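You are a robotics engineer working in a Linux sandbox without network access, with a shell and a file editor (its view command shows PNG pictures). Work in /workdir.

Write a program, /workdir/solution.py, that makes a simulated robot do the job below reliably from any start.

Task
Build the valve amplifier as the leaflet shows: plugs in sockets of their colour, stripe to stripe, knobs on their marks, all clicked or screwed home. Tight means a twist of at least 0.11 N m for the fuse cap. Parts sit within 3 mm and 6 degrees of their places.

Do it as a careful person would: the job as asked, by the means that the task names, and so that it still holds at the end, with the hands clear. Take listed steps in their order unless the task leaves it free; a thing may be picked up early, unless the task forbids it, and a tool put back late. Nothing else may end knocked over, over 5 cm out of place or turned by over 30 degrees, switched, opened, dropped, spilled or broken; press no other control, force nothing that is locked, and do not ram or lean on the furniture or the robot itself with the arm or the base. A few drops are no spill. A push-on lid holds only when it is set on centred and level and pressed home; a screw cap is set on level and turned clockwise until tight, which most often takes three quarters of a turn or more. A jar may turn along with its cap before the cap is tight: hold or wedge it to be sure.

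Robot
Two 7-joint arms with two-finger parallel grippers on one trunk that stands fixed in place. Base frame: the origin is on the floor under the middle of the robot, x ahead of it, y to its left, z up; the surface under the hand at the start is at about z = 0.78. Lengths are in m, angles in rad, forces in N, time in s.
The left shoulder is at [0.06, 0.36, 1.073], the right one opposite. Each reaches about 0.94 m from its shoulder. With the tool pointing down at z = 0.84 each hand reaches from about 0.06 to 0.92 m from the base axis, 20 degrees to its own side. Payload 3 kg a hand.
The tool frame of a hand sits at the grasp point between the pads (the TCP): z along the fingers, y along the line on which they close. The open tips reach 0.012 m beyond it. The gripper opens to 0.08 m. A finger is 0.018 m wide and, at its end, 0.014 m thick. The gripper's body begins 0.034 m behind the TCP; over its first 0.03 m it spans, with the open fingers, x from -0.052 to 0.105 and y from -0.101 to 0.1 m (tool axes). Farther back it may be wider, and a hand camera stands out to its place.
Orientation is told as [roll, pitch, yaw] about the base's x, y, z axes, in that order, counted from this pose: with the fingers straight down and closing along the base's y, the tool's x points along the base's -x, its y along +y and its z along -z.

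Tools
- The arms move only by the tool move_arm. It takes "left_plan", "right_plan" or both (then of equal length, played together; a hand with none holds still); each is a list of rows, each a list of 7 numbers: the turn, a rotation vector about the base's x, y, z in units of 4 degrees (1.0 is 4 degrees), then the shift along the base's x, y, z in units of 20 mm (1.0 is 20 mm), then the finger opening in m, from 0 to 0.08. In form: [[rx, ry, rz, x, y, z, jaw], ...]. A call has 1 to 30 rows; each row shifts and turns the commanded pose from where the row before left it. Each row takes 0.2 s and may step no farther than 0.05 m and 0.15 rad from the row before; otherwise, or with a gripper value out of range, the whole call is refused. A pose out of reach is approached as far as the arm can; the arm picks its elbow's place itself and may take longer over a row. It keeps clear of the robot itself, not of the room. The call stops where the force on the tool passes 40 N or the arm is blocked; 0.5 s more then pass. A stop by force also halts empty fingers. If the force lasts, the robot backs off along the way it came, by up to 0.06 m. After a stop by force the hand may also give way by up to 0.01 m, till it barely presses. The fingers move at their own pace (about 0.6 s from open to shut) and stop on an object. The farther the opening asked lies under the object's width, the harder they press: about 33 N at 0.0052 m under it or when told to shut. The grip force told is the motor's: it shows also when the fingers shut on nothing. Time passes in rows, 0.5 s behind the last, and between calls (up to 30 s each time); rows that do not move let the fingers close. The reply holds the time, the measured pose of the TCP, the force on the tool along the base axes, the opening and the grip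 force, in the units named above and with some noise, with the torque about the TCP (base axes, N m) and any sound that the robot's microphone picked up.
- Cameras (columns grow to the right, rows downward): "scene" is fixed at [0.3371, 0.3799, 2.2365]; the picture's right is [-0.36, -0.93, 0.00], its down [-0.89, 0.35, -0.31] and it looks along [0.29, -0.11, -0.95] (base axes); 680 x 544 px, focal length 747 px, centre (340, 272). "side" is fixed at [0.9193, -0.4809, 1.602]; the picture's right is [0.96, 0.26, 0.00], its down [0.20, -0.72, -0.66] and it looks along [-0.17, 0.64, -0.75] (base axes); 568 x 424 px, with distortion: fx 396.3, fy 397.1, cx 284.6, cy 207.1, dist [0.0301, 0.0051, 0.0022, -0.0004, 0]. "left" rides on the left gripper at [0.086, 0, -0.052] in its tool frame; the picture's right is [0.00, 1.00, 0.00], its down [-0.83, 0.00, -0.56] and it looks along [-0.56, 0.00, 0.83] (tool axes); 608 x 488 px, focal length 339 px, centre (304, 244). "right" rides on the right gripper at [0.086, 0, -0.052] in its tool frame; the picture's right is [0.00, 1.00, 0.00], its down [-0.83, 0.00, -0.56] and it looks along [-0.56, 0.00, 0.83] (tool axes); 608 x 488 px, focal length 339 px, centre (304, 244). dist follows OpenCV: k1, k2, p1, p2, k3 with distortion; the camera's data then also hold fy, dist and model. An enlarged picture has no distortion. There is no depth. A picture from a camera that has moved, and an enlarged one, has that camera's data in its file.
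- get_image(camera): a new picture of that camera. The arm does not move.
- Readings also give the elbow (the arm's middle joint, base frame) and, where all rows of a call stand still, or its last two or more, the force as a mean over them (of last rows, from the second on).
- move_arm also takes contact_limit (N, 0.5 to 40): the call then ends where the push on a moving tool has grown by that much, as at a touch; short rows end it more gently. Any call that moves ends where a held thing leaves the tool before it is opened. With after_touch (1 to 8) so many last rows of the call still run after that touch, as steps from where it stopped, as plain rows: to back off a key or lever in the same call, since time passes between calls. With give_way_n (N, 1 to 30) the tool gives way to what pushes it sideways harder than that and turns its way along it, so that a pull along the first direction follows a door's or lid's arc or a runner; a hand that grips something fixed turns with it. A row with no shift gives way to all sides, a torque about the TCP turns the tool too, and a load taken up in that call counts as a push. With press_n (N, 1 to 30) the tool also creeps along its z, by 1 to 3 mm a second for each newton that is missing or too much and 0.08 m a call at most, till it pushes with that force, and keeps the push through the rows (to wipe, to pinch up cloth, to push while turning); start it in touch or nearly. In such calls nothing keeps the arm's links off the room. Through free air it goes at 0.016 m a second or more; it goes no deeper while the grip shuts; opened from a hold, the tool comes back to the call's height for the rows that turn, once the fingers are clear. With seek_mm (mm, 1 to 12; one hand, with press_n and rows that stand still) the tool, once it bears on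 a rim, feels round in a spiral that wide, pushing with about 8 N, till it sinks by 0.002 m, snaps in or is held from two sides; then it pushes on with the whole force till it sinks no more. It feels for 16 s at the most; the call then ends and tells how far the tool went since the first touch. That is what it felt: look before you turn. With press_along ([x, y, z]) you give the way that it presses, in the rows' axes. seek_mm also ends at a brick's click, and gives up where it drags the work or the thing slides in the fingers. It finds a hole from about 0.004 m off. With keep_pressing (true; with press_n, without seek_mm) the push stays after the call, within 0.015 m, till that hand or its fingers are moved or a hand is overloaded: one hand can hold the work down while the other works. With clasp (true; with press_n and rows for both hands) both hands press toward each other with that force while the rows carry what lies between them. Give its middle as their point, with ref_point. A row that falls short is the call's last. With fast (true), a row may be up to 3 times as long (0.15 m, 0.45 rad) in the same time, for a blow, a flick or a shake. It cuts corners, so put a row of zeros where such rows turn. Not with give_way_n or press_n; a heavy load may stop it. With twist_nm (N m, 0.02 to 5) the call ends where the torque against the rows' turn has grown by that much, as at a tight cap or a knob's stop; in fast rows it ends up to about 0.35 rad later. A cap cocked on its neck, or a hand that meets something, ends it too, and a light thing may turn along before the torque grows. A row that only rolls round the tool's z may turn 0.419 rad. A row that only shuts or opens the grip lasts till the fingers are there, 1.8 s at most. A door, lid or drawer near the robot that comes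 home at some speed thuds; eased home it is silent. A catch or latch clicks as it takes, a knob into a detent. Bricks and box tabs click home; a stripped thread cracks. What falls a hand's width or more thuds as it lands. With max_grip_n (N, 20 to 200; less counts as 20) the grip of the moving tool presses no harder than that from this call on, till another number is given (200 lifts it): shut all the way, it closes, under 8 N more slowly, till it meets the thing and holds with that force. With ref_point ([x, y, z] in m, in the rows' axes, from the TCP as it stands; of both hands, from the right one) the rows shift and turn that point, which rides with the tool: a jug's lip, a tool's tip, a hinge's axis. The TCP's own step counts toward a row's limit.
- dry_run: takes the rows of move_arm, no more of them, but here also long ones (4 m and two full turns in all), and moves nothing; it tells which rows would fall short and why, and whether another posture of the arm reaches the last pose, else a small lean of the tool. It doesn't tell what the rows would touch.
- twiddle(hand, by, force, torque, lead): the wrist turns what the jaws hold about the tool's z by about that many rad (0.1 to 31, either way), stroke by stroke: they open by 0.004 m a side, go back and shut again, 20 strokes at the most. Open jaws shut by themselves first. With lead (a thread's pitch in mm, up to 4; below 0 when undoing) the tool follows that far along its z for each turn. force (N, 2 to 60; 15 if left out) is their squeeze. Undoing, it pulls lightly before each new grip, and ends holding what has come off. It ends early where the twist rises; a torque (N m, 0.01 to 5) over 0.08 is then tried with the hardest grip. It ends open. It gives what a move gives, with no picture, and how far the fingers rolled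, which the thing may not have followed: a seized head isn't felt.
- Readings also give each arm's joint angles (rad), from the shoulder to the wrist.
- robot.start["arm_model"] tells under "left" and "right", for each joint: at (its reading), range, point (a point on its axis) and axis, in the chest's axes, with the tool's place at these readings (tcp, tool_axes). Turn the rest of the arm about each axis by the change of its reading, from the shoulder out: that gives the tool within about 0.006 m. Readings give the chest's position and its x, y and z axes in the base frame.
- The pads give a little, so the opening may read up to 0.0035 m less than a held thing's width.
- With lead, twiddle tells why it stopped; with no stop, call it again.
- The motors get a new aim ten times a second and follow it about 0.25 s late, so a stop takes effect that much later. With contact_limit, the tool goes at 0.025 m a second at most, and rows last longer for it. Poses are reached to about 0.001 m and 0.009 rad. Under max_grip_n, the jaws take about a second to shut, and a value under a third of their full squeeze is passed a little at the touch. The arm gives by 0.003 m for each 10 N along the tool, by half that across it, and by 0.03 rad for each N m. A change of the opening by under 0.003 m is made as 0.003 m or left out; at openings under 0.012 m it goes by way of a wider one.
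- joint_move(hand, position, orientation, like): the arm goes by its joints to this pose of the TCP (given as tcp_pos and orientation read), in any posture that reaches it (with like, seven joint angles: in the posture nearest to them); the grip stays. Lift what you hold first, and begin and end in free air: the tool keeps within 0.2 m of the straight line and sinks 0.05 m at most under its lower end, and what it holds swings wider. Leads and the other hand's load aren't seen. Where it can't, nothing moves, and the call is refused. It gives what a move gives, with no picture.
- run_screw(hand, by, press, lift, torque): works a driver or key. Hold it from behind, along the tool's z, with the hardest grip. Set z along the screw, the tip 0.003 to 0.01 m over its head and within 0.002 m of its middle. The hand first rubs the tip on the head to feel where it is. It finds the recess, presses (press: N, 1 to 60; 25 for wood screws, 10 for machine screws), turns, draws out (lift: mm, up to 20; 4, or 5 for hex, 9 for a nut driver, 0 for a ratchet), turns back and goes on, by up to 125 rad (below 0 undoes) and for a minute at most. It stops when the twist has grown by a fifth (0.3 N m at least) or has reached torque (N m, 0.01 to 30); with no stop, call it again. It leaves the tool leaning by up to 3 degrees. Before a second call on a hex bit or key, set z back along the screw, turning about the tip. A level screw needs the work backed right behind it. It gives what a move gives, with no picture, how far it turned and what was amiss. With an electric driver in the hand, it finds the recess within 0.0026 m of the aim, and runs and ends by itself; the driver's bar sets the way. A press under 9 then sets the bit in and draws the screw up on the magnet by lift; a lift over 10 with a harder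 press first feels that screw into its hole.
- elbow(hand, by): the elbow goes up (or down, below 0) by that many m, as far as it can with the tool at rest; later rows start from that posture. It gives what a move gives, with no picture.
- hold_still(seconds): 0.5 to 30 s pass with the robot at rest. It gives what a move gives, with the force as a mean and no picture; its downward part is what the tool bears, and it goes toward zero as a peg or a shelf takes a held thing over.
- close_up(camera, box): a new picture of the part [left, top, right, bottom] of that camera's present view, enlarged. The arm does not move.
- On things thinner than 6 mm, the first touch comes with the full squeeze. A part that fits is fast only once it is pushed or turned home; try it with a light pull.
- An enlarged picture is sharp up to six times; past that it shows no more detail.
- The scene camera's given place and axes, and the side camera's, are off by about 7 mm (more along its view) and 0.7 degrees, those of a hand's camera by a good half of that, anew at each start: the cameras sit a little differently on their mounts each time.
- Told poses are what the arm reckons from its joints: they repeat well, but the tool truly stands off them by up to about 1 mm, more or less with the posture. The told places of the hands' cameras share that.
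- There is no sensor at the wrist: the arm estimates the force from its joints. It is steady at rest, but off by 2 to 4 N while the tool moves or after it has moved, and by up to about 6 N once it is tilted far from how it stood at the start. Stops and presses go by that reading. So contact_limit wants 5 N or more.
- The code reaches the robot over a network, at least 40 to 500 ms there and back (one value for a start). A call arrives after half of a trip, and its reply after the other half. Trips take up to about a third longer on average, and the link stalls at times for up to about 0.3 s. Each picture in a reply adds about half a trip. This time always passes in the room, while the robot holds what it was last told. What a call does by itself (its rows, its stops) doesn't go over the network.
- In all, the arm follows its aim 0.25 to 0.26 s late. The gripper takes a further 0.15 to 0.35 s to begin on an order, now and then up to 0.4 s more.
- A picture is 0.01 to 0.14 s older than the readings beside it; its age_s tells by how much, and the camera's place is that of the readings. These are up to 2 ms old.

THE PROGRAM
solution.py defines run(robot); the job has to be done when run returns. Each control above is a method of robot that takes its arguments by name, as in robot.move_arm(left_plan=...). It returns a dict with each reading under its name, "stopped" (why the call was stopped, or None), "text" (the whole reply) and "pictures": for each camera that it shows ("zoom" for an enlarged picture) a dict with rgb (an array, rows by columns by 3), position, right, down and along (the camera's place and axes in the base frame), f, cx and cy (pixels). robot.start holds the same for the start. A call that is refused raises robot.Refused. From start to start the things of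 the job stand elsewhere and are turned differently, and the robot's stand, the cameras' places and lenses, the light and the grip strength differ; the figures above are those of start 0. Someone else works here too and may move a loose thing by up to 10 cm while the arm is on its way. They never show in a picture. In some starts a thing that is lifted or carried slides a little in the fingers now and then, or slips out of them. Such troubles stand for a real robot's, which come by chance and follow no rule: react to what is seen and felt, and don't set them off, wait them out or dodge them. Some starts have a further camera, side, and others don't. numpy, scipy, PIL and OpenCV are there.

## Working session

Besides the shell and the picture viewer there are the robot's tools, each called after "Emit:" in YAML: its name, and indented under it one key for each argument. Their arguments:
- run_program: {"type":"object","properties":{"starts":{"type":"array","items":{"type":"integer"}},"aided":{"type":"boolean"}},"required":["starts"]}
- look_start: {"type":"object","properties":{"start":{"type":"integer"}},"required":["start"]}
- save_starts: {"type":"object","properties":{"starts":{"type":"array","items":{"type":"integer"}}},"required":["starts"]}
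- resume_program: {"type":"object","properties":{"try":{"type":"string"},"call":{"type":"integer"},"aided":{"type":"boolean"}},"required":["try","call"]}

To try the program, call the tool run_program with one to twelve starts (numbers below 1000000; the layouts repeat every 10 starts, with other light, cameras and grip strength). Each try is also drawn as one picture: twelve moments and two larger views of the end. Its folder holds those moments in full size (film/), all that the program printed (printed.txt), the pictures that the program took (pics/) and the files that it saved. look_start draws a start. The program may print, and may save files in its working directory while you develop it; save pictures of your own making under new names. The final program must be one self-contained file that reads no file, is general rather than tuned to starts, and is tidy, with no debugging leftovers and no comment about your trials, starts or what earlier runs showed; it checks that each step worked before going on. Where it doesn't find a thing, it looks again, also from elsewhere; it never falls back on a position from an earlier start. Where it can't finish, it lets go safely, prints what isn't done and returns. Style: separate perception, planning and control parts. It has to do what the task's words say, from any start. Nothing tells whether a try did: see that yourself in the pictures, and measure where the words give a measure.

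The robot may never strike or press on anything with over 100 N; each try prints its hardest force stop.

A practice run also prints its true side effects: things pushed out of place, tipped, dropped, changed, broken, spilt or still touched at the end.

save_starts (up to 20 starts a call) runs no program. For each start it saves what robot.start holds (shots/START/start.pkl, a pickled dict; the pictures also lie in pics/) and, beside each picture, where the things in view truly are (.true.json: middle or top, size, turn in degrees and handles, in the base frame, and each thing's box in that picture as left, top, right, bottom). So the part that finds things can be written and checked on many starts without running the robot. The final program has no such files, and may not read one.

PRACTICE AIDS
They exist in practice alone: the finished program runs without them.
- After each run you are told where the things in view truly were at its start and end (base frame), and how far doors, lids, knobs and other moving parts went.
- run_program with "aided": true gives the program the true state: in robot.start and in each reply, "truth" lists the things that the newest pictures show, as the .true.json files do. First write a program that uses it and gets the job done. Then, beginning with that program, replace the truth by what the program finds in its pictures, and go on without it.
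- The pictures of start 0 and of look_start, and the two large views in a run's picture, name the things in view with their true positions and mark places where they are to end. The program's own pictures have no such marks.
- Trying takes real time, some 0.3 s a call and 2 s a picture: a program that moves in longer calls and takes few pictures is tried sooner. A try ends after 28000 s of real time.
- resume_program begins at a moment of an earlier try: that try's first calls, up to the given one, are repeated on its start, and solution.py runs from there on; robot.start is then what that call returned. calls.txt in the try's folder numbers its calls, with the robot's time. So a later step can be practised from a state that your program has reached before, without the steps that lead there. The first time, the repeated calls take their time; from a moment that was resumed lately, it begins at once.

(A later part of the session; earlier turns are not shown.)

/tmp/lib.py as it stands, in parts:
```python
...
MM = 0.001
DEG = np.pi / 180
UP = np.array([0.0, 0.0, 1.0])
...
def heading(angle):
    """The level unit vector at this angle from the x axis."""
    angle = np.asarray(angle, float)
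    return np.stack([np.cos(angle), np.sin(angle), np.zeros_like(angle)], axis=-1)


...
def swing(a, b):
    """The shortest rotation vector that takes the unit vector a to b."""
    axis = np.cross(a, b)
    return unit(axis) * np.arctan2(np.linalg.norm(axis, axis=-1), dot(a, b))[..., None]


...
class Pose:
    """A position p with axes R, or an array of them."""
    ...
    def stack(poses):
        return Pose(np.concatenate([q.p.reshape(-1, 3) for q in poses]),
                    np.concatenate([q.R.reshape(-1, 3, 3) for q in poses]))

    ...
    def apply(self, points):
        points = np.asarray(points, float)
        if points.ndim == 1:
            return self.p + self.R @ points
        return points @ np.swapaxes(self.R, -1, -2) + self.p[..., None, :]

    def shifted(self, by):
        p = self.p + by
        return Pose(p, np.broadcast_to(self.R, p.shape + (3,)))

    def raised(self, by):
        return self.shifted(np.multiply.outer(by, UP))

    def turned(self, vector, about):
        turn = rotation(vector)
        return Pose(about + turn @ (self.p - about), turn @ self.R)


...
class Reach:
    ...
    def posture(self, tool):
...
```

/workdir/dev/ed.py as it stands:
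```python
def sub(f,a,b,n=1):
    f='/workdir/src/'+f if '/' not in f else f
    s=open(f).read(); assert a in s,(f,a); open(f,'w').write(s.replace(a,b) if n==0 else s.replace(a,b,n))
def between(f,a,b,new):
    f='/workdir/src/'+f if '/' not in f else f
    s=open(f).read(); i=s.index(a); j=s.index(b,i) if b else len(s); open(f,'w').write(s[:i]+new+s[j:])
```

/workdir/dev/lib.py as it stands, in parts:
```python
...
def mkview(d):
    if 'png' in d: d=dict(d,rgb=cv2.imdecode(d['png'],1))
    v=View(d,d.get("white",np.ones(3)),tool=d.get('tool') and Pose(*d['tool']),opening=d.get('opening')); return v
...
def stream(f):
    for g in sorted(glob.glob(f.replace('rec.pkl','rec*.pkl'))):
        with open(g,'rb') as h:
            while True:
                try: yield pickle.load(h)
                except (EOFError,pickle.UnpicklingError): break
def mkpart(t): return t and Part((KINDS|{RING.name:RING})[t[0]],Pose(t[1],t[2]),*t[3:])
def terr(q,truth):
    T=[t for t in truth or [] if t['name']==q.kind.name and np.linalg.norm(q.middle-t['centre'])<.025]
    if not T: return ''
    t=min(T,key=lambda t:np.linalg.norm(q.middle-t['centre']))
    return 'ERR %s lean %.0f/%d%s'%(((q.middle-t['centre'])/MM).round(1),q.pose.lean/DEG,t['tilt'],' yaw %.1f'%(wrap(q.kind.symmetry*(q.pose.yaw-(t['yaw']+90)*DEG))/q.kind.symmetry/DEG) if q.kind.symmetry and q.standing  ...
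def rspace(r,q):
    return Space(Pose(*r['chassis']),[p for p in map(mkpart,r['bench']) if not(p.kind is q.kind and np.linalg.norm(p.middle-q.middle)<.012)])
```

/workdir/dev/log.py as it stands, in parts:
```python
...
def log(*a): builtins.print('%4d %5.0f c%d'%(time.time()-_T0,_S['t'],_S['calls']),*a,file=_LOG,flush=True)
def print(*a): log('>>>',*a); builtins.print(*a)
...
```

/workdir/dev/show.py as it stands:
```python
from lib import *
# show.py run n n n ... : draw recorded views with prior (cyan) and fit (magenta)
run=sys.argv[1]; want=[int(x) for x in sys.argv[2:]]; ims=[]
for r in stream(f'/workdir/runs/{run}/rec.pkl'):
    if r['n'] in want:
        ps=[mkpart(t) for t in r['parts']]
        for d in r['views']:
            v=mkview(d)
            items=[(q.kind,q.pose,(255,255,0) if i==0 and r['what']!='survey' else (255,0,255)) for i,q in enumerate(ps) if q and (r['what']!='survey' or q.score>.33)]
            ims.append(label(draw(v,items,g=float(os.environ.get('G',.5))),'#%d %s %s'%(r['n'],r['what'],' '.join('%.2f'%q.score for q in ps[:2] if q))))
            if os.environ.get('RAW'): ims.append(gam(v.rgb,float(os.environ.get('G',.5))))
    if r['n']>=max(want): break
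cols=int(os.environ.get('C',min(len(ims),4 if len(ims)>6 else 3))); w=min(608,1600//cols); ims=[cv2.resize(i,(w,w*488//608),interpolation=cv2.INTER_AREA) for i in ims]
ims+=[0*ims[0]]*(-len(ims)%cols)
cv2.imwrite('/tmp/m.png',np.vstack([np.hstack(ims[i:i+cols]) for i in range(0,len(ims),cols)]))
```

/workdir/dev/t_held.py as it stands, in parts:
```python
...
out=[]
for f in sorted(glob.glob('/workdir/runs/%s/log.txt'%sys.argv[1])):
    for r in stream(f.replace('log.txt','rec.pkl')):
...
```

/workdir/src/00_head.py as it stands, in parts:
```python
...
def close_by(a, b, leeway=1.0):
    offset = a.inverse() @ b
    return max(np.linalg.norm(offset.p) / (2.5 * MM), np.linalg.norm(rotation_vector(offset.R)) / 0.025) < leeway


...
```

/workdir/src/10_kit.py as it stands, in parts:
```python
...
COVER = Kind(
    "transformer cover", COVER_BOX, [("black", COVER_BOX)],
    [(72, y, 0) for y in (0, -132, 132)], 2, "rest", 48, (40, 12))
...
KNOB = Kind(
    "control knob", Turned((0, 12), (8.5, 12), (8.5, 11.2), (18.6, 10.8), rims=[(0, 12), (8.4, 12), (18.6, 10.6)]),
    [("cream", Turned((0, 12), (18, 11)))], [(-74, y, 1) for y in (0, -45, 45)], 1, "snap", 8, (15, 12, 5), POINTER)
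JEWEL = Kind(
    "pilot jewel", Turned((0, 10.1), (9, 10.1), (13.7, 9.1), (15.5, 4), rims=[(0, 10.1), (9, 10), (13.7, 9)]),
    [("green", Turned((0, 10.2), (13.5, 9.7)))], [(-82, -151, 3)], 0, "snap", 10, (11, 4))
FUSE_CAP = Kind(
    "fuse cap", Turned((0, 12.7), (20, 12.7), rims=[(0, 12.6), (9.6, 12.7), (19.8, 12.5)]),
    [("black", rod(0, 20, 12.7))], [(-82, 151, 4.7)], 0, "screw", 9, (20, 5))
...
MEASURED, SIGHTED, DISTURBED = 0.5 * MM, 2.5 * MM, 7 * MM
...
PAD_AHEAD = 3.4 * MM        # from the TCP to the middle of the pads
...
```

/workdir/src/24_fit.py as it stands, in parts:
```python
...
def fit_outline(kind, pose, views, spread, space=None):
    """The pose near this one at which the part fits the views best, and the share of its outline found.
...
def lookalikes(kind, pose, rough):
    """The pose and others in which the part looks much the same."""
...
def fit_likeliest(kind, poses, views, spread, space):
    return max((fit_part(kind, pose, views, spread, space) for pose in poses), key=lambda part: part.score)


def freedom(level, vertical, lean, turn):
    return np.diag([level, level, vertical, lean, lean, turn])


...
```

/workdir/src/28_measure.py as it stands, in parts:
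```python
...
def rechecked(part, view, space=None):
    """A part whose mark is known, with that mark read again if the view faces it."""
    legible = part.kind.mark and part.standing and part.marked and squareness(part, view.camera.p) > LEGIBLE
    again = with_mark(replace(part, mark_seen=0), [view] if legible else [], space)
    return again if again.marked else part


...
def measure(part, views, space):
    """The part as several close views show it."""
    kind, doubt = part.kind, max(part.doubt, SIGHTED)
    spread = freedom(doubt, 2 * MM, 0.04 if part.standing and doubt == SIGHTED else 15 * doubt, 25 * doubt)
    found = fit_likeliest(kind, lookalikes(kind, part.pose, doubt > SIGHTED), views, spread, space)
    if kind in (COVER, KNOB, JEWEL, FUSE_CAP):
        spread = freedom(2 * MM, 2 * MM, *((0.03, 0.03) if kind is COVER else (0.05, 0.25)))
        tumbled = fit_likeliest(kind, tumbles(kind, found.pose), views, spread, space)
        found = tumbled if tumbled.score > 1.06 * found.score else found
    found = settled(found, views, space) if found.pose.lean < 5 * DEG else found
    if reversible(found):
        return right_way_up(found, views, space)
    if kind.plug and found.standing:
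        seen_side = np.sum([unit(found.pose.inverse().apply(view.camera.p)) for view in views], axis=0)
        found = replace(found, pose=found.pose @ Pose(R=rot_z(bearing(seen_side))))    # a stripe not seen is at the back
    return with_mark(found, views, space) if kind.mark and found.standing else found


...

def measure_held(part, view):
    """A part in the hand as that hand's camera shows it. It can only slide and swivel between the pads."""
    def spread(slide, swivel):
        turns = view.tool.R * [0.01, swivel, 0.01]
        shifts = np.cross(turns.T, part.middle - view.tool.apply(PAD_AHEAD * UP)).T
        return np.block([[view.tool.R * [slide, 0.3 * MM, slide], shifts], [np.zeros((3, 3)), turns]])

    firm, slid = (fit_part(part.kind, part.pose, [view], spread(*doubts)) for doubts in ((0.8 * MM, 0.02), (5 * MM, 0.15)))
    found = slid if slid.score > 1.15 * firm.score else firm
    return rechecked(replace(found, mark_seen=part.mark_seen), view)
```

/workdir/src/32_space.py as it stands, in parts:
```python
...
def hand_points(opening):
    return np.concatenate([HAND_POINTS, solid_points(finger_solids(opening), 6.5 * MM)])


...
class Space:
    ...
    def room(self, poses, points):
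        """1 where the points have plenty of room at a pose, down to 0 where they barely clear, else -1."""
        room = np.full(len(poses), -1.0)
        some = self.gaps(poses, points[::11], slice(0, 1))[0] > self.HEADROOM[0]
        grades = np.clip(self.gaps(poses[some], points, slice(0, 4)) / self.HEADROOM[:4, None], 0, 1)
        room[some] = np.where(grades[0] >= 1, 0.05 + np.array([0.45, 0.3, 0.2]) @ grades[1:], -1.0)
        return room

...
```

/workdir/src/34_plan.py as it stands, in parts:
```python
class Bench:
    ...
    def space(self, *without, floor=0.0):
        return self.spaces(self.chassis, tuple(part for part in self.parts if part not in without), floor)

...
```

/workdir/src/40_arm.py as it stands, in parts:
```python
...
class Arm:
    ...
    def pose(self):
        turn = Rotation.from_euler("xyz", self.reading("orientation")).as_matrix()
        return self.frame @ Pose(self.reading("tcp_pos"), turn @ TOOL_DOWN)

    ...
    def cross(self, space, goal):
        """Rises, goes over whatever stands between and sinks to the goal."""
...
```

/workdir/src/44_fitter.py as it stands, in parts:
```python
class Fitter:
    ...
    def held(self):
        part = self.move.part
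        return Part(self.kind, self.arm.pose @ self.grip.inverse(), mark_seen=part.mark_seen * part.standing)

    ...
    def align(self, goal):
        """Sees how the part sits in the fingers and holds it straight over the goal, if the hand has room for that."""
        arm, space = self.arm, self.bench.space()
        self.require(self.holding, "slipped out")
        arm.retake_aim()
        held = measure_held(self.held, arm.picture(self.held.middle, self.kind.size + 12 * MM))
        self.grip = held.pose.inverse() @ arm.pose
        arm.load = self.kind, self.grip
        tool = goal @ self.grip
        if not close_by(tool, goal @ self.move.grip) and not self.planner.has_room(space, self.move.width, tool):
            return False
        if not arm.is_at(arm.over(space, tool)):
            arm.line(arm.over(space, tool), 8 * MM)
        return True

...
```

```bash
cd /workdir && cat src/40_arm.py; sed -n 1,145p src/00_head.py
```

```text
# ======================================================================================
# Control
# ======================================================================================

class Setback(Exception):
    """A step that did not work out; the hand has to be freed and the bench looked at again."""


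class Doubt(Setback):
    """A setback for which another look at one part is enough."""


class Arm:
    """Moves one hand and takes its camera's pictures."""

    def __init__(self, robot, hand):
        self.robot, self.hand = robot, hand
        self.reach = Reach(robot.start["arm_model"][hand], robot.start["chest position"])
        self.mount_error, self.white = np.zeros(6), np.ones(3)
        self.frame = Pose()     # brings what this arm reckons into line with the other one
        self.reply = robot.start
        self.aim = self.pose
        self.jaw = FULL_OPENING
        self.load = None        # the kind of part in the hand, and the tool's pose in that part's frame
        self.heard = ""
        outward = np.sign(self.reach.shoulder[1]) * 35 * DEG
        self.home = Pose(self.reach.shoulder + 0.57 * heading(outward), rot_z(outward) @ TOOL_DOWN)

    def reading(self, name):
        return self.reply[f"{self.hand}_{name}"]

    @property
    def pose(self):
        turn = Rotation.from_euler("xyz", self.reading("orientation")).as_matrix()
        return self.frame @ Pose(self.reading("tcp_pos"), turn @ TOOL_DOWN)

    @property
    def joints(self):
        return np.array(self.reading("joint angles"))

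    @property
    def width(self):
        return self.reading("width")

    @property
    def force(self):
        return np.array(self.reading("ft_force"))

    @property
    def points(self):
        """The hand and what it holds, as points in the tool frame."""
        points = hand_points(round(max(self.width, self.jaw), 3))
        return np.concatenate([points, load_points(*self.load)]) if self.load else points

    def is_at(self, goal, leeway=1.0):
        return close_by(goal, self.pose, leeway)

    def retake_aim(self):
        """Where nothing pushes the hand and it still is not at its aim, the robot has let go of that aim."""
        if not self.is_at(self.aim):
            self.aim = self.pose

    def order(self, control, **arguments):
        """Calls one of the robot's controls. Returns why it was stopped, if it was."""
        try:
            self.reply = control(**arguments)
        except self.robot.Refused as refusal:
            self.aim = self.pose
            raise Setback(f"a move was refused: {refusal}") from refusal
        text = self.reply["text"]
        self.heard += " ".join(line for line in text.splitlines() if line.startswith("heard"))
        if self.reply["stopped"] or "out of reach" in text and not self.is_at(self.aim):
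            self.aim = self.pose
        return self.reply["stopped"]

    def row(self, start, end):
        turn, shift = rotation_vector(end.R @ start.R.T) / (4 * DEG), (end.p - start.p) / (20 * MM)
        return [float(value) for value in (*turn @ self.frame.R, *shift @ self.frame.R, self.jaw)]

    def play(self, poses, **options):
        """Goes through the poses, one a row. Returns why it was stopped, if it was."""
        for begin in range(0, len(poses), 30):
            some = poses[begin:begin + 30]
            rows = [self.row(a, b) for a, b in zip([self.aim, *some], some)]
            self.aim = some[-1]
            stopped = self.order(self.robot.move_arm, **{f"{self.hand}_plan": rows}, **options)
            if self.aim is not some[-1]:
                return stopped
        return None

    @staticmethod
    def paced(path, step, turn=0.14):
        """The path as a list of poses no farther apart than the step and the turn."""
        turns = rotation_vector(path.R[1:] @ np.swapaxes(path.R[:-1], 1, 2))
        shifts = np.diff(path.p, axis=0)
        efforts = np.maximum(np.linalg.norm(shifts, axis=1) / step, np.linalg.norm(turns, axis=1) / turn) + 1e-9
        marks = np.concatenate([[0], np.cumsum(efforts)])
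        places = np.interp(spaced(0, marks[-1], 1)[1:], marks, np.arange(len(path)))
        legs = np.minimum(places.astype(int), len(shifts) - 1)
        return [Pose(path.p[k] + (s - k) * shifts[k], rotation((s - k) * turns[k]) @ path.R[k])
                for s, k in zip(places, legs)]

    def line(self, goal, step=15 * MM, **options):
        return self.play(self.paced(Pose.stack([self.aim, goal]), step), **options)

    def set_jaw(self, opening, **options):
        self.jaw = float(np.clip(opening, 0, FULL_OPENING))
        self.play([self.aim], **options)

    def cross(self, space, goal):
        """Rises, goes over whatever stands between and sinks to the goal."""
        lead = way_inward(self.reach, space, self.aim, self.points) if self.load else Pose.stack([self.aim])
        for lead in (lead, lead[:1]):
            if path := route(self.reach, space, lead[-1], goal, self.points, bool(self.load)):
                break
        else:
            raise Setback(f"the {self.hand} arm finds no way")
        rise = self.paced(Pose.stack([lead, path[0]]), 20 * MM)
        sink = self.paced(Pose.stack([path[-1], goal]), 20 * MM)
        if self.play(rise + [path[0]] + self.paced(path, 40 * MM) + [path[-1]] + sink):
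            raise Setback(f"the {self.hand} arm was stopped on its way")

    def swing(self, space, goal):
        """Goes to the goal by its joints, ending elbow up, if that way is short and clear. Returns whether it did."""
        own = self.frame.inverse() @ goal
        joints = self.reach.joints_for(own)
        path = self.frame @ self.reach.tool_at(np.linspace(self.joints, joints, 60))
        if np.linalg.norm(path.p[-1] - goal.p) > 3 * MM or not may_swing(self.reach, space, path, self.points):
            return False
        if self.width < self.jaw - 5 * MM:
            self.set_jaw(self.jaw)
        orientation = Rotation.from_matrix(own.R @ TOOL_DOWN).as_euler("xyz")
        self.aim = goal
        try:
            stopped = self.order(self.robot.joint_move, hand=self.hand, position=own.p.tolist(),
                                 orientation=orientation.tolist(), like=joints.tolist())
        except Setback:
            return False
        if stopped:
            raise Setback(f"the {self.hand} arm was stopped on its way")
        return True

    def travel(self, space, goal):
        """Goes to a pose in free air. The elbow wanders when the arm follows rows, so it is set right as needed."""
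        if self.load or not self.swing(space, goal):
            self.cross(space, goal)
            wander = abs(self.joints[2]) if self.is_at(goal) else np.inf
            if wander > 0.4 and not self.swing(space, goal) and wander > 0.9:
                self.cross(space, self.home)
                self.swing(space, self.home)
                self.cross(space, goal)
        if not self.is_at(goal):
            self.aim = self.pose
            self.cross(space, goal)
        if not self.is_at(goal):
            raise Setback(f"the {self.hand} arm did not arrive")

    def over(self, space, pose):
        """The lowest pose straight over this one from which the hand may travel."""
        return pose.raised(space.lift(Pose.stack([pose]), self.points)[0])

    def lower(self, goal, heights, limit=9):
        """Sinks to each of these heights over the goal, making up for the arm's lag. Returns whether something stopped it."""
        for height in heights:
            lag = rotation(np.clip(rotation_vector(self.aim.R @ self.pose.R.T), -0.01, 0.01) / 2)
            drift = np.clip(self.aim.p - self.pose.p, -1.5 * MM, 1.5 * MM) / 2
            start, end = self.aim, Pose(goal.p + drift + height * UP, lag @ goal.R)
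            if self.line(end, 4 * MM, contact_limit=limit):
                way = unit(end.p - start.p)
                self.aim = Pose(start.p + way * ((self.pose.p - start.p) @ way), end.R)
                self.retake_aim()
                return True
            if not self.is_at(end, 1.5):
                return True
        return False

    def picture(self, target=None, radius=None):
        """A view through the hand's camera, enlarged to a ball round the target if one is given."""
        if target is None:
            picture = self.robot.get_image(camera=self.hand)["pictures"][self.hand]
        else:
            whole = View(self.robot.start["pictures"][self.hand])
            whole.told = self.pose @ CAMERA_MOUNT
            whole.remount(self.mount_error)
            half = whole.size / 2 * np.clip(2 * radius / whole.pixel_size(target) / whole.size[1], 1 / 6, 0.95)
            middle = np.clip(whole.project(target), half, whole.size - half)
            box = [int(round(edge)) for edge in (*(middle - half), *(middle + half))]
            picture = self.robot.close_up(camera=self.hand, box=box)["pictures"]["zoom"]
        view = View(picture, self.white, self.pose, self.width)
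        view.told = self.frame @ view.told
        return view.remount(self.mount_error)


class Crew:
    """The two arms, of which only one is over the bench at a time."""

    def __init__(self, robot):
        self.arms = {hand: Arm(robot, hand) for hand in HANDS}

    def park(self, space, but=None):
        for arm in self.arms.values():
            if arm.hand != but and np.linalg.norm(arm.aim.p - arm.home.p) > 10 * MM:
                arm.travel(space, arm.home)

    def free_hands(self):
        """Sets down whatever a hand still holds, right where it is."""
        for arm in self.arms.values():
            if arm.jaw == 0:
                if arm.load and arm.width > 10 * MM:
                    arm.lower(arm.aim, [TABLE_HEIGHT - arm.aim.p[2]], limit=7)
                arm.set_jaw(arm.width + 10 * MM)
            arm.load = None

    def call(self, hand, space):
        self.park(space, but=hand)
        return self.arms[hand]


"""Builds the valve amplifier kit in the order of its leaflet.

The file has five parts: geometry, the kit's dimensions, perception, planning and control.
Lengths are in metres and angles in radians; poses are given in the robot's base frame.
"""
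import itertools
from contextlib import suppress
from dataclasses import dataclass, replace
from functools import cache, cached_property, lru_cache

import cv2
import numpy as np
from scipy import ndimage
from scipy.linalg import block_diag
from scipy.optimize import least_squares
from scipy.spatial.transform import Rotation

# ======================================================================================
# Geometry
# ======================================================================================

MM = 0.001
DEG = np.pi / 180
UP = np.array([0.0, 0.0, 1.0])
TOOL_DOWN = np.diag([-1.0, 1.0, -1.0])
HANDS = ("left", "right")


def unit(v):
    return v / np.maximum(np.linalg.norm(v, axis=-1, keepdims=True), 1e-12)


def dot(a, b):
    return np.sum(a * b, axis=-1)


def wrap(angle):
    return (angle + np.pi) % (2 * np.pi) - np.pi


def rotation(vector):
    return Rotation.from_rotvec(vector).as_matrix()


def rotation_vector(matrix):
    return Rotation.from_matrix(matrix).as_rotvec()


def rot_x(angle):
    return rotation(np.multiply.outer(angle, [1.0, 0.0, 0.0]))


def rot_y(angle):
    return rotation(np.multiply.outer(angle, [0.0, 1.0, 0.0]))


def rot_z(angle):
    return rotation(np.multiply.outer(angle, UP))


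def heading(angle):
    """The level unit vector at this angle from the x axis."""
    angle = np.asarray(angle, float)
    return np.stack([np.cos(angle), np.sin(angle), np.zeros_like(angle)], axis=-1)


def bearing(v):
    return np.arctan2(v[..., 1], v[..., 0])


def swing(a, b):
    """The shortest rotation vector that takes the unit vector a to b."""
    axis = np.cross(a, b)
    return unit(axis) * np.arctan2(np.linalg.norm(axis, axis=-1), dot(a, b))[..., None]


def level_distance(a, b):
    return np.linalg.norm((np.asarray(a) - b)[..., :2], axis=-1)


class Pose:
    """A position p with axes R, or an array of them."""

    def __init__(self, p=(0.0, 0.0, 0.0), R=np.eye(3)):
        self.p = np.asarray(p, float)
        self.R = np.asarray(R, float)

    def __matmul__(self, other):
        return Pose(self.p + (self.R @ other.p[..., None])[..., 0], self.R @ other.R)

    def __getitem__(self, index):
        return Pose(self.p[index], self.R[index])

    def __len__(self):
        return len(self.p)

    @staticmethod
    def stack(poses):
        return Pose(np.concatenate([q.p.reshape(-1, 3) for q in poses]),
                    np.concatenate([q.R.reshape(-1, 3, 3) for q in poses]))

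    @property
    def axis(self):
        return self.R[..., 2]

    @property
    def yaw(self):
        return bearing(self.R[..., 0])

    @property
    def lean(self):
        return np.arccos(np.clip(self.R[..., 2, 2], -1, 1))

    def inverse(self):
        back = np.swapaxes(self.R, -1, -2)
        return Pose(-(back @ self.p[..., None])[..., 0], back)

    def apply(self, points):
        points = np.asarray(points, float)
        if points.ndim == 1:
            return self.p + self.R @ points
        return points @ np.swapaxes(self.R, -1, -2) + self.p[..., None, :]

    def shifted(self, by):
        p = self.p + by
        return Pose(p, np.broadcast_to(self.R, p.shape + (3,)))

    def raised(self, by):
        return self.shifted(np.multiply.outer(by, UP))

    def turned(self, vector, about):
        turn = rotation(vector)
        return Pose(about + turn @ (self.p - about), turn @ self.R)


def close_by(a, b, leeway=1.0):
    offset = a.inverse() @ b
    return max(np.linalg.norm(offset.p) / (2.5 * MM), np.linalg.norm(rotation_vector(offset.R)) / 0.025) < leeway


def spins(angles):
    """Poses at the origin that are turned about z."""
    return Pose(np.zeros((len(angles), 3)), rot_z(angles))
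```

```bash
cd /workdir/dev && python3 - <<'EOF'
from ed import *
s=open('/workdir/src/28_measure.py').read()
i=s.index('def measure_held')
s=s[:i]+'''def measure_held(part, view):
    """A part in the hand as that hand's camera shows it. It can only slide and swivel between the pads."""
    def fit(slide, swivel):
        turns = view.tool.R * [0.01, swivel, 0.01]
        shifts = np.cross(turns.T, part.middle - pads).T
        spread = np.block([[view.tool.R * [slide, 0.3 * MM, slide], shifts], [np.zeros((3, 3)), turns]])
        return fit_outline(part.kind, part.pose, [view], spread)

    pads, across = view.tool.apply(PAD_AHEAD * UP), view.tool.R[:, 1]
    if part.kind is COVER:      # the pads square it up
        part = replace(part, pose=part.pose.turned(swing(part.pose.R @ np.rint(across @ part.pose.R), across), pads))
    (firm, firm_score), (slid, slid_score) = fit(0.8 * MM, 0.02), fit(5 * MM, 0.15)
    return rechecked(replace(part, pose=slid if slid_score > 1.25 * firm_score else firm), view)


'''
open('/workdir/src/28_measure.py','w').write(s)
sub('34_plan.py','''    @staticmethod
    def has_room(space, width, tool):
        return space.room(Pose.stack([tool]), hand_points(width))[0] > 0
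''','''    def can_hold(self, hand, space, width, tool):
        """Whether a hand has both the reach and the room to hold a part with the tool at this pose."""
        tools = tool.raised(np.array([0, 0.08]))
        return self.reaches[hand].posture(tools).ease.min() > 0 and space.room(tools, hand_points(width))[0] > 0
''')
sub('44_fitter.py','''        if not close_by(tool, goal @ self.move.grip) and not self.planner.has_room(space, self.move.width, tool):
''','''        if not (close_by(tool, goal @ self.move.grip) or self.planner.can_hold(arm.hand, space, self.move.width, tool)):
''')
sub('44_fitter.py','if the hand has room for that.','if the hand can do that.')
EOF
grep -n has_room ../src/*.py *.py; cat > t_held3.py <<'EOF'
from lib import *
H=pickle.load(open('/tmp/held.pkl','rb'))
for name,vd,parts,t in H:
    part=mkpart(parts[0])
    if part.kind is not COVER or not t: continue
    view=mkview(vd); q=measure_held(part,view)
    if max(np.linalg.norm(p.middle-t['centre']) for p in (q,part))>2*MM: print(name,terr(part,[t]),'->',terr(q,[t]))
EOF
( ulimit -v 1700000; OMP_NUM_THREADS=1 timeout 550 python3 t_held3.py )
```

```text
025_start45#21 ERR [0.6 0.8 1.2] lean 0/0 yaw -0.8 -> ERR [ 0.5 -1.5  1.6] lean 7/0 yaw -1.0
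025_start48#27 ERR [ 0.2 -3.7 -9.9] lean 0/156 yaw -89.5 -> ERR [ 0.2  2.7 -5.7] lean 20/156 yaw -89.5
025_start48#30 ERR [ 0.1 -2.4 -0.9] lean 0/84 yaw -0.8 -> ERR [0.1 0.3 0.9] lean 8/84 yaw -0.7
027_start40#5 ERR [ 0.6  2.  -0.3] lean 0/0 yaw 0.2 -> ERR [ 0.2  2.  -0.3] lean 0/0 yaw 0.3
027_start40#13 ERR [0.6 2.3 0.5] lean 0/0 yaw 0.1 -> ERR [ 0.6  2.  -0.8] lean 0/0 yaw 0.5
027_start40#16 ERR [-0.4  2.2 -1.7] lean 0/1 yaw 0.4 -> ERR [-0.3  1.9 -0.4] lean 1/1 yaw 0.5
027_start44#13 ERR [-2.  -5.5  0.6] lean 0/1 yaw 19.8 -> ERR [ 0.2 -0.8  1.6] lean 2/1 yaw -3.7
027_start47#16 ERR [ 0.2 -1.  -7.1] lean 0/2 yaw 0.0 -> ERR [-0.1  0.2 -0.8] lean 1/2 yaw -0.3
027_start47#23 ERR [-4.8  5.1 -2.8] lean 0/5 yaw -13.7 -> ERR [0.5 0.1 0.4] lean 6/5 yaw 2.4
028_start55#19 ERR [ 3.3 -3.9  1. ] lean 0/1 yaw 6.0 -> ERR [3.9 4.3 2.4] lean 7/1 yaw -9.7
028_start57#25 ERR [-2.  -2.1 -1. ] lean 0/7 yaw -15.0 -> ERR [-1.1 -3.1  0.2] lean 14/7 yaw -0.3
028_start57#28 ERR [-1.3 -1.4  1.8] lean 0/0 yaw -0.2 -> ERR [-0.9 -1.2  1.4] lean 0/0 yaw -0.3
```

```bash
cd /workdir/dev; head -50 ../runs/028_start55/log.txt | cut -c1-200; C=4 python3 show.py 028_start55 2 12
```

```text
  20    25 c17 calib left [-0.2 -1.  -3.4  2.1  2.2 -6.5] [ 0.7342 -0.0098  0.8341] 0.0001 [1.01 1.03 0.96]
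  47    60 c37 calib right [ 1.9  5.1 -3.9 -7.4 -1.6  1. ] [ 0.7342 -0.0098  0.8341] 0.0001 [1.11 1.03 0.85]
 131   112 c80 search #1 20 62 42s
 155   145 c86 examine #2 3 OK from s0.38 transformer cover [0.871 0.094 0.81 ] s0.39 M 1.00 
 155   145 c86 search #3 20 0 0s
 155   145 c86 surveyed: missing [] rings 9
 159   145 c86 plan 4s transformer cover [ 0.573 -0.129  0.812] right -> 1 tilt 9/10 cost 0.8 grip [-0. -1. 43.]
 172   164 c91 examine #4 2 OK from s0.59 transformer cover [ 0.573 -0.129  0.814] s0.69 M 1.00 ERR [0.4 0.1 0.1] lean 0/0 yaw 0.2
 175   164 c91 plan 3s transformer cover [ 0.573 -0.129  0.814] right -> 1 tilt 10/10 cost 0.8 grip [-0. -1. 43.]
 178   169 c93   confirm #5 True d0.5/0.0 s0.50 M transformer cover ERR [0.4 0.1 0.1] lean 0/0 yaw 0.2
 181   174 c96   lower False [ 0.1  0.  -0.4] [-0.1  0.1 -0. ] [-1.5 -0.3  0.6] 0.0751
 183   176 c97   taken 0.058 0.057 29.0
 190   180 c99   held #6 s0.71/0.71 d [ 0.1 -0.6  0.6] [-0.6 -0.1 -0. ] M ERR [ 0.6 -0.1  0.8] lean 1/0 yaw -0.1 prior ERR [0.6 0.2 0.2] lean 0/0 yaw -0.1
 197   186 c102   lower True [ 0.7 -0.1  0.3] [ 0.  -0.1 -0. ] [-0.7 -1.   0.5] 0.058
 201   190 c106   SEATED #7 True d1.0/-0.0 s0.69 M transformer cover ERR [-0.8 -0.8  0.1] lean 0/0 yaw 0.0
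 204   190 c106 plan 3s transformer cover [ 0.901 -0.272  0.813] right -> 0 tilt 19/20 cost 1.4 grip [-15.   0.  43.]
 212   199 c110 examine #8 2 OK from s0.62 transformer cover [ 0.9   -0.272  0.814] s0.74 M 1.00 ERR [0.4 0.3 0.1] lean 0/0 yaw -0.1
 215   199 c110 plan 3s transformer cover [ 0.9   -0.272  0.814] right -> 0 tilt 20/20 cost 1.4 grip [-8.  0. 43.]
 220   206 c112   confirm #9 True d0.4/0.2 s0.73 M transformer cover ERR [0.4 0.3 0.1] lean 0/0 yaw -0.1
 224   212 c115   lower False [-0.1 -0.1 -0.4] [ 0.  -0.2 -0.1] [-1.9  0.6 -1.2] 0.0751
 225   213 c116   taken 0.054 0.057 29.0
 230   217 c118   held #10 s0.72/0.72 d [ 0.  -0.1 -0.2] [-0.2  0.  -0.2] M ERR [ 0.2  0.2 -0.6] lean 0/0 yaw 0.0 prior ERR [ 0.2  0.3 -0.4] lean 0/0 yaw 0.3
 237   223 c121   lower True [ 0.9  0.2 -0.8] [-0.   0.  -0.1] [-2.7 -0.2 -1.2] 0.054
 241   227 c125   SEATED #11 True d0.7/0.0 s0.69 M transformer cover ERR [-0.8 -0.8  0.1] lean 0/0 yaw 0.0
 243   227 c125 plan 2s transformer cover [0.871 0.096 0.811] left -> mat tilt 25/20 cost 6.7 grip [ -0. -13.  54.]
 260   252 c134 examine #12 3 OK from s0.37 transformer cover [0.869 0.092 0.814] s0.36 M 1.00 
 262   252 c134 plan 2s transformer cover [0.869 0.094 0.814] left -> mat tilt 25/25 cost 6.2 grip [ 0. 13. 49.]
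 267   261 c136   confirm #13 True d2.2/-0.2 s0.28 M transformer cover 
 270   266 c138   lower True [-0.6 -0.8 10.7] [-0.4 -0.4 -0.2] [-0.8  0.5  3.4] 0.0652
 270   266 c138 >>> Setback: the transformer cover could not be reached.
 344   335 c184 search #14 20 81 21s
 356   358 c188 examine #15 2 OK from s0.42 power valve [0.631 0.403 0.804] s0.52 ERR [ 0.5 -0.7  0.6] lean 90/91
 356   358 c188 search #16 20 0 0s
 356   358 c188 surveyed: missing [] rings 9
 358   358 c188 plan 1s transformer cover [0.9   0.091 0.814] left -> mat tilt 38/40 cost 12.7 grip [-12.   1.  54.]
 363   366 c192 examine #17 2 OK from s0.56 transformer cover [0.9   0.09  0.814] s0.78 M 1.00 ERR [-0.1  0.1  0.1] lean 0/0 yaw -0.2
 365   366 c192 plan 2s transformer cover [0.9   0.09  0.814] left -> mat tilt 26/26 cost 8.5 grip [22. -1. 49.]
 368   371 c194   confirm #18 True d0.4/0.3 s0.69 M transformer cover ERR [-0.1  0.1  0.1] lean 0/0 yaw -0.2
 371   376 c196   lower False [-0.4  0.1  0.2] [ 0.1  0.1 -0. ] [-1.4  0.4  1.9] 0.0709
 373   378 c197   taken 0.0567 0.066 29.0
 381   387 c201   held #19 s0.55/0.55 d [-1.   0.8 -0.1] [ 0.5  0.5 -0.1] M ERR [ 2.5 -3.4  0.9] lean 1/1 yaw 6.0 prior ERR [ 3.3 -3.9  1. ] lean 0/1 yaw 6.0
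 385   392 c203   lower True [-0.   0.4  0.5] [-0.1  0.  -0.1] [-2.9  1.4  1.8] 0.0565
 388   396 c206 plan 0s transformer cover [0.574 0.001 0.815] left -> 2 tilt 5/5 cost 0.8 grip [ 0.  0. 43.]
 392   400 c210 examine #20 2 OK from s0.00 transformer cover [0.571 0.004 0.814] s0.46 M 1.00 ERR [ 0.1 -0.9  0.1] lean 0/0 yaw 0.6
 392   400 c210 plan 0s transformer cover [0.571 0.004 0.814] left -> 2 tilt 5/5 cost 0.8 grip [-0.  0. 43.]
 396   405 c212   confirm #21 True d0.4/-0.2 s0.73 M transformer cover ERR [ 0.1 -0.9  0.1] lean 0/0 yaw 0.6
 398   410 c215   lower False [-0.3  0.1 -0.2] [-0.2 -0.2  0.3] [-1.9  1.2  1.9] 0.0745
 400   412 c216   taken 0.0542 0.057 29.6
 405   416 c218   held #22 s0.71/0.71 d [ 0.4  0.3 -0.2] [ 0.4 -0.4 -0.1] M ERR [0.1 0.3 0.3] lean 1/0 yaw -0.1 prior ERR [-0.1  0.2  0.5] lean 0/0 yaw -0.0
 411   422 c221   lower True [ 0.8 -0.1 -0.5] [-0.  -0.3 -0.1] [0.  1.5 1.1] 0.0542
```

View /tmp/m.png

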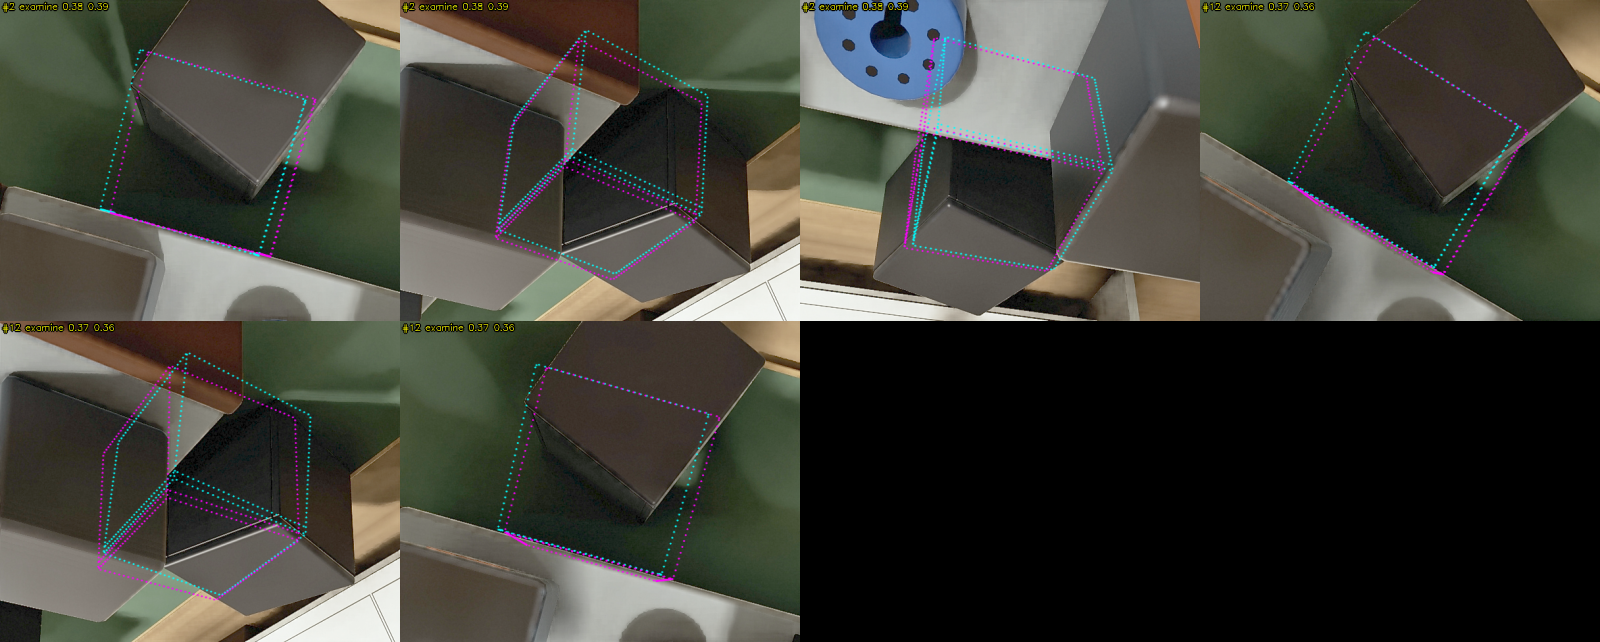

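```bash
cd /workdir/dev && python3 - <<'EOF'
from ed import *
sub('28_measure.py','''    if kind in (COVER, KNOB, JEWEL, FUSE_CAP):
''','''    if kind is COVER and doubt > SIGHTED and found.score < 0.55:        # its shadow is as black as itself
        beside = [pose.shifted(22 * MM * side) for side in heading(np.arange(6) * 60 * DEG) for pose in starts[:2]]
        likeliest = fit_likeliest(kind, [found.pose, *beside], views, spread, space)
        found = fit_likeliest(kind, lookalikes(kind, likeliest.pose, False), views, freedom(SIGHTED, 2 * MM, 0.04, 0.06), space)
    if kind in (COVER, KNOB, JEWEL, FUSE_CAP):
''')
sub('28_measure.py','''    found = fit_likeliest(kind, lookalikes(kind, part.pose, doubt > SIGHTED), views, spread, space)
''','''    starts = lookalikes(kind, part.pose, doubt > SIGHTED)
    found = fit_likeliest(kind, starts, views, spread, space)
''')
EOF
cat > t_cov.py <<'EOF'
from lib import *
for f in sorted(glob.glob('/workdir/runs/%s/log.txt'%sys.argv[1])):
    for r in stream(f.replace('log.txt','rec.pkl')):
        if r['n']>60: break
        if r['what']=='examine' and r['parts'][0][0]==COVER.name and r['parts'][1] and r['parts'][1][3]<.55:
            q=mkpart(r['parts'][0]); vs=[mkview(d) for d in r['views']]; t=time.time()
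            g=measure(replace(q,doubt=DISTURBED),vs,rspace(r,q)); o=mkpart(r['parts'][1])
            print(f[14:25],r['n'],'%.2f'%o.score,terr(o,r['truth']),'-> %.2f'%g.score,terr(g,r['truth']),'%.0fs'%(time.time()-t),flush=True)
EOF
( ulimit -v 1700000; OMP_NUM_THREADS=1 timeout 550 python3 t_cov.py '02[2578]*' ); C=2 RAW=1 python3 show.py 025_start45 21; grep "#21 " ../runs/025_start45/log.txt
```

```text
025_start41 16 0.53 ERR [ 0.4  0.2 -0.4] lean 0/0 yaw 0.5 -> 0.52 ERR [ 0.4  0.2 -0.4] lean 0/0 yaw 0.5 2s
025_start42 5 0.49 ERR [ 0.4 -1.   1. ] lean 0/0 yaw -0.5 -> 0.49 ERR [ 0.4 -1.   1. ] lean 0/0 yaw -0.5 2s
025_start43 4 0.03  -> 0.26  1s
025_start45 22 0.52 ERR [ 0.3 -0.2  0.1] lean 0/0 yaw 0.5 -> 0.52 ERR [ 0.3 -0.2  0.1] lean 0/0 yaw 0.5 2s
025_start45 27 0.02  -> 0.35  1s
025_start45 29 0.48 ERR [-0.   0.3 -0.6] lean 13/13 yaw -0.4 -> 0.48 ERR [-0.   0.3 -0.6] lean 13/13 yaw -0.4 2s
025_start48 22 0.47 ERR [  3.9   2.  -12.6] lean 7/146 yaw -89.3 -> 0.54 ERR [ 2.5  0.5 -9.2] lean 16/146 yaw -89.6 2s
025_start48 25 0.47 ERR [  1.8   1.9 -10.4] lean 10/146 yaw -89.7 -> 0.46 ERR [  3.9   2.  -10.7] lean 18/146 yaw -88.8 2s
025_start48 31 0.42 ERR [4.1 8.1 7.9] lean 12/90 yaw 59.6 -> 0.69 ERR [ 0.2 -0.5 -0. ] lean 90/90 3s
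025_start48 33 0.03  -> 0.16  2s
025_start48 48 0.52 ERR [-0.2  0.2 -0. ] lean 0/0 yaw 0.4 -> 0.51 ERR [-0.1  0.1 -0. ] lean 0/0 yaw 0.3 2s
027_start40 3 0.53 ERR [ 0.6  2.2 -0.3] lean 0/0 yaw 0.4 -> 0.53 ERR [ 0.6  2.2 -0.3] lean 0/0 yaw 0.4 2s
027_start40 11 0.49 ERR [ 0.   2.4 -0.3] lean 0/0 yaw 0.1 -> 0.49 ERR [ 0.1  2.4 -0.3] lean 0/0 yaw 0.1 2s
027_start40 14 0.51 ERR [ 0.8  1.2 -1.7] lean 1/0 yaw -0.2 -> 0.50 ERR [ 0.8  1.2 -1.7] lean 1/0 yaw -0.2 2s
027_start46 7 0.51 ERR [ 0.2  0.2 -0.7] lean 0/0 yaw -0.3 -> 0.51 ERR [ 0.2  0.1 -0.7] lean 0/0 yaw -0.3 2s
027_start47 9 0.10  -> 0.10  2s
027_start49 13 0.46 ERR [-0.3  0.1 -0. ] lean 0/0 yaw 0.1 -> 0.46 ERR [-0.3  0.1 -0. ] lean 0/0 yaw 0.1 2s
028_start50 2 0.23  -> 0.58 ERR [-0.7 -0.1  0.1] lean 0/0 yaw 0.2 2s
028_start50 16 0.46 ERR [-0.6  0.3  0.1] lean 0/0 yaw 0.1 -> 0.47 ERR [-0.6  0.3  0.1] lean 0/0 yaw 0.1 2s
028_start51 10 0.20  -> 0.19  3s
028_start51 23 0.45 ERR [ 0.  -0.4 -0.4] lean 0/0 yaw 0.2 -> 0.45 ERR [ 0.  -0.4 -0.4] lean 0/0 yaw 0.2 2s
028_start55 2 0.39  -> 0.63 ERR [0.1 0.3 0.1] lean 0/0 yaw -0.5 2s
028_start55 12 0.36  -> 0.59 ERR [-0.2 -0.1  0.1] lean 0/0 yaw -0.5 2s
028_start55 20 0.46 ERR [ 0.1 -0.9  0.1] lean 0/0 yaw 0.6 -> 0.46 ERR [ 0.1 -0.9  0.1] lean 0/0 yaw 0.5 2s
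028_start57 17 0.11  -> 0.15  2s
028_start57 19 0.50 ERR [ 0.5 -0.6  0.4] lean 13/13 yaw -0.4 -> 0.50 ERR [ 0.5 -0.6  0.4] lean 13/13 yaw -0.4 2s
 514   491 c211   held #21 s0.68/0.68 d [-0.7 -0.3 -1. ] [0.  0.3 0.1] M ERR [0.  0.6 0.2] lean 0/0 yaw -0.7 prior ERR [0.6 0.8 1.2] lean 0/0 yaw -0.8
```

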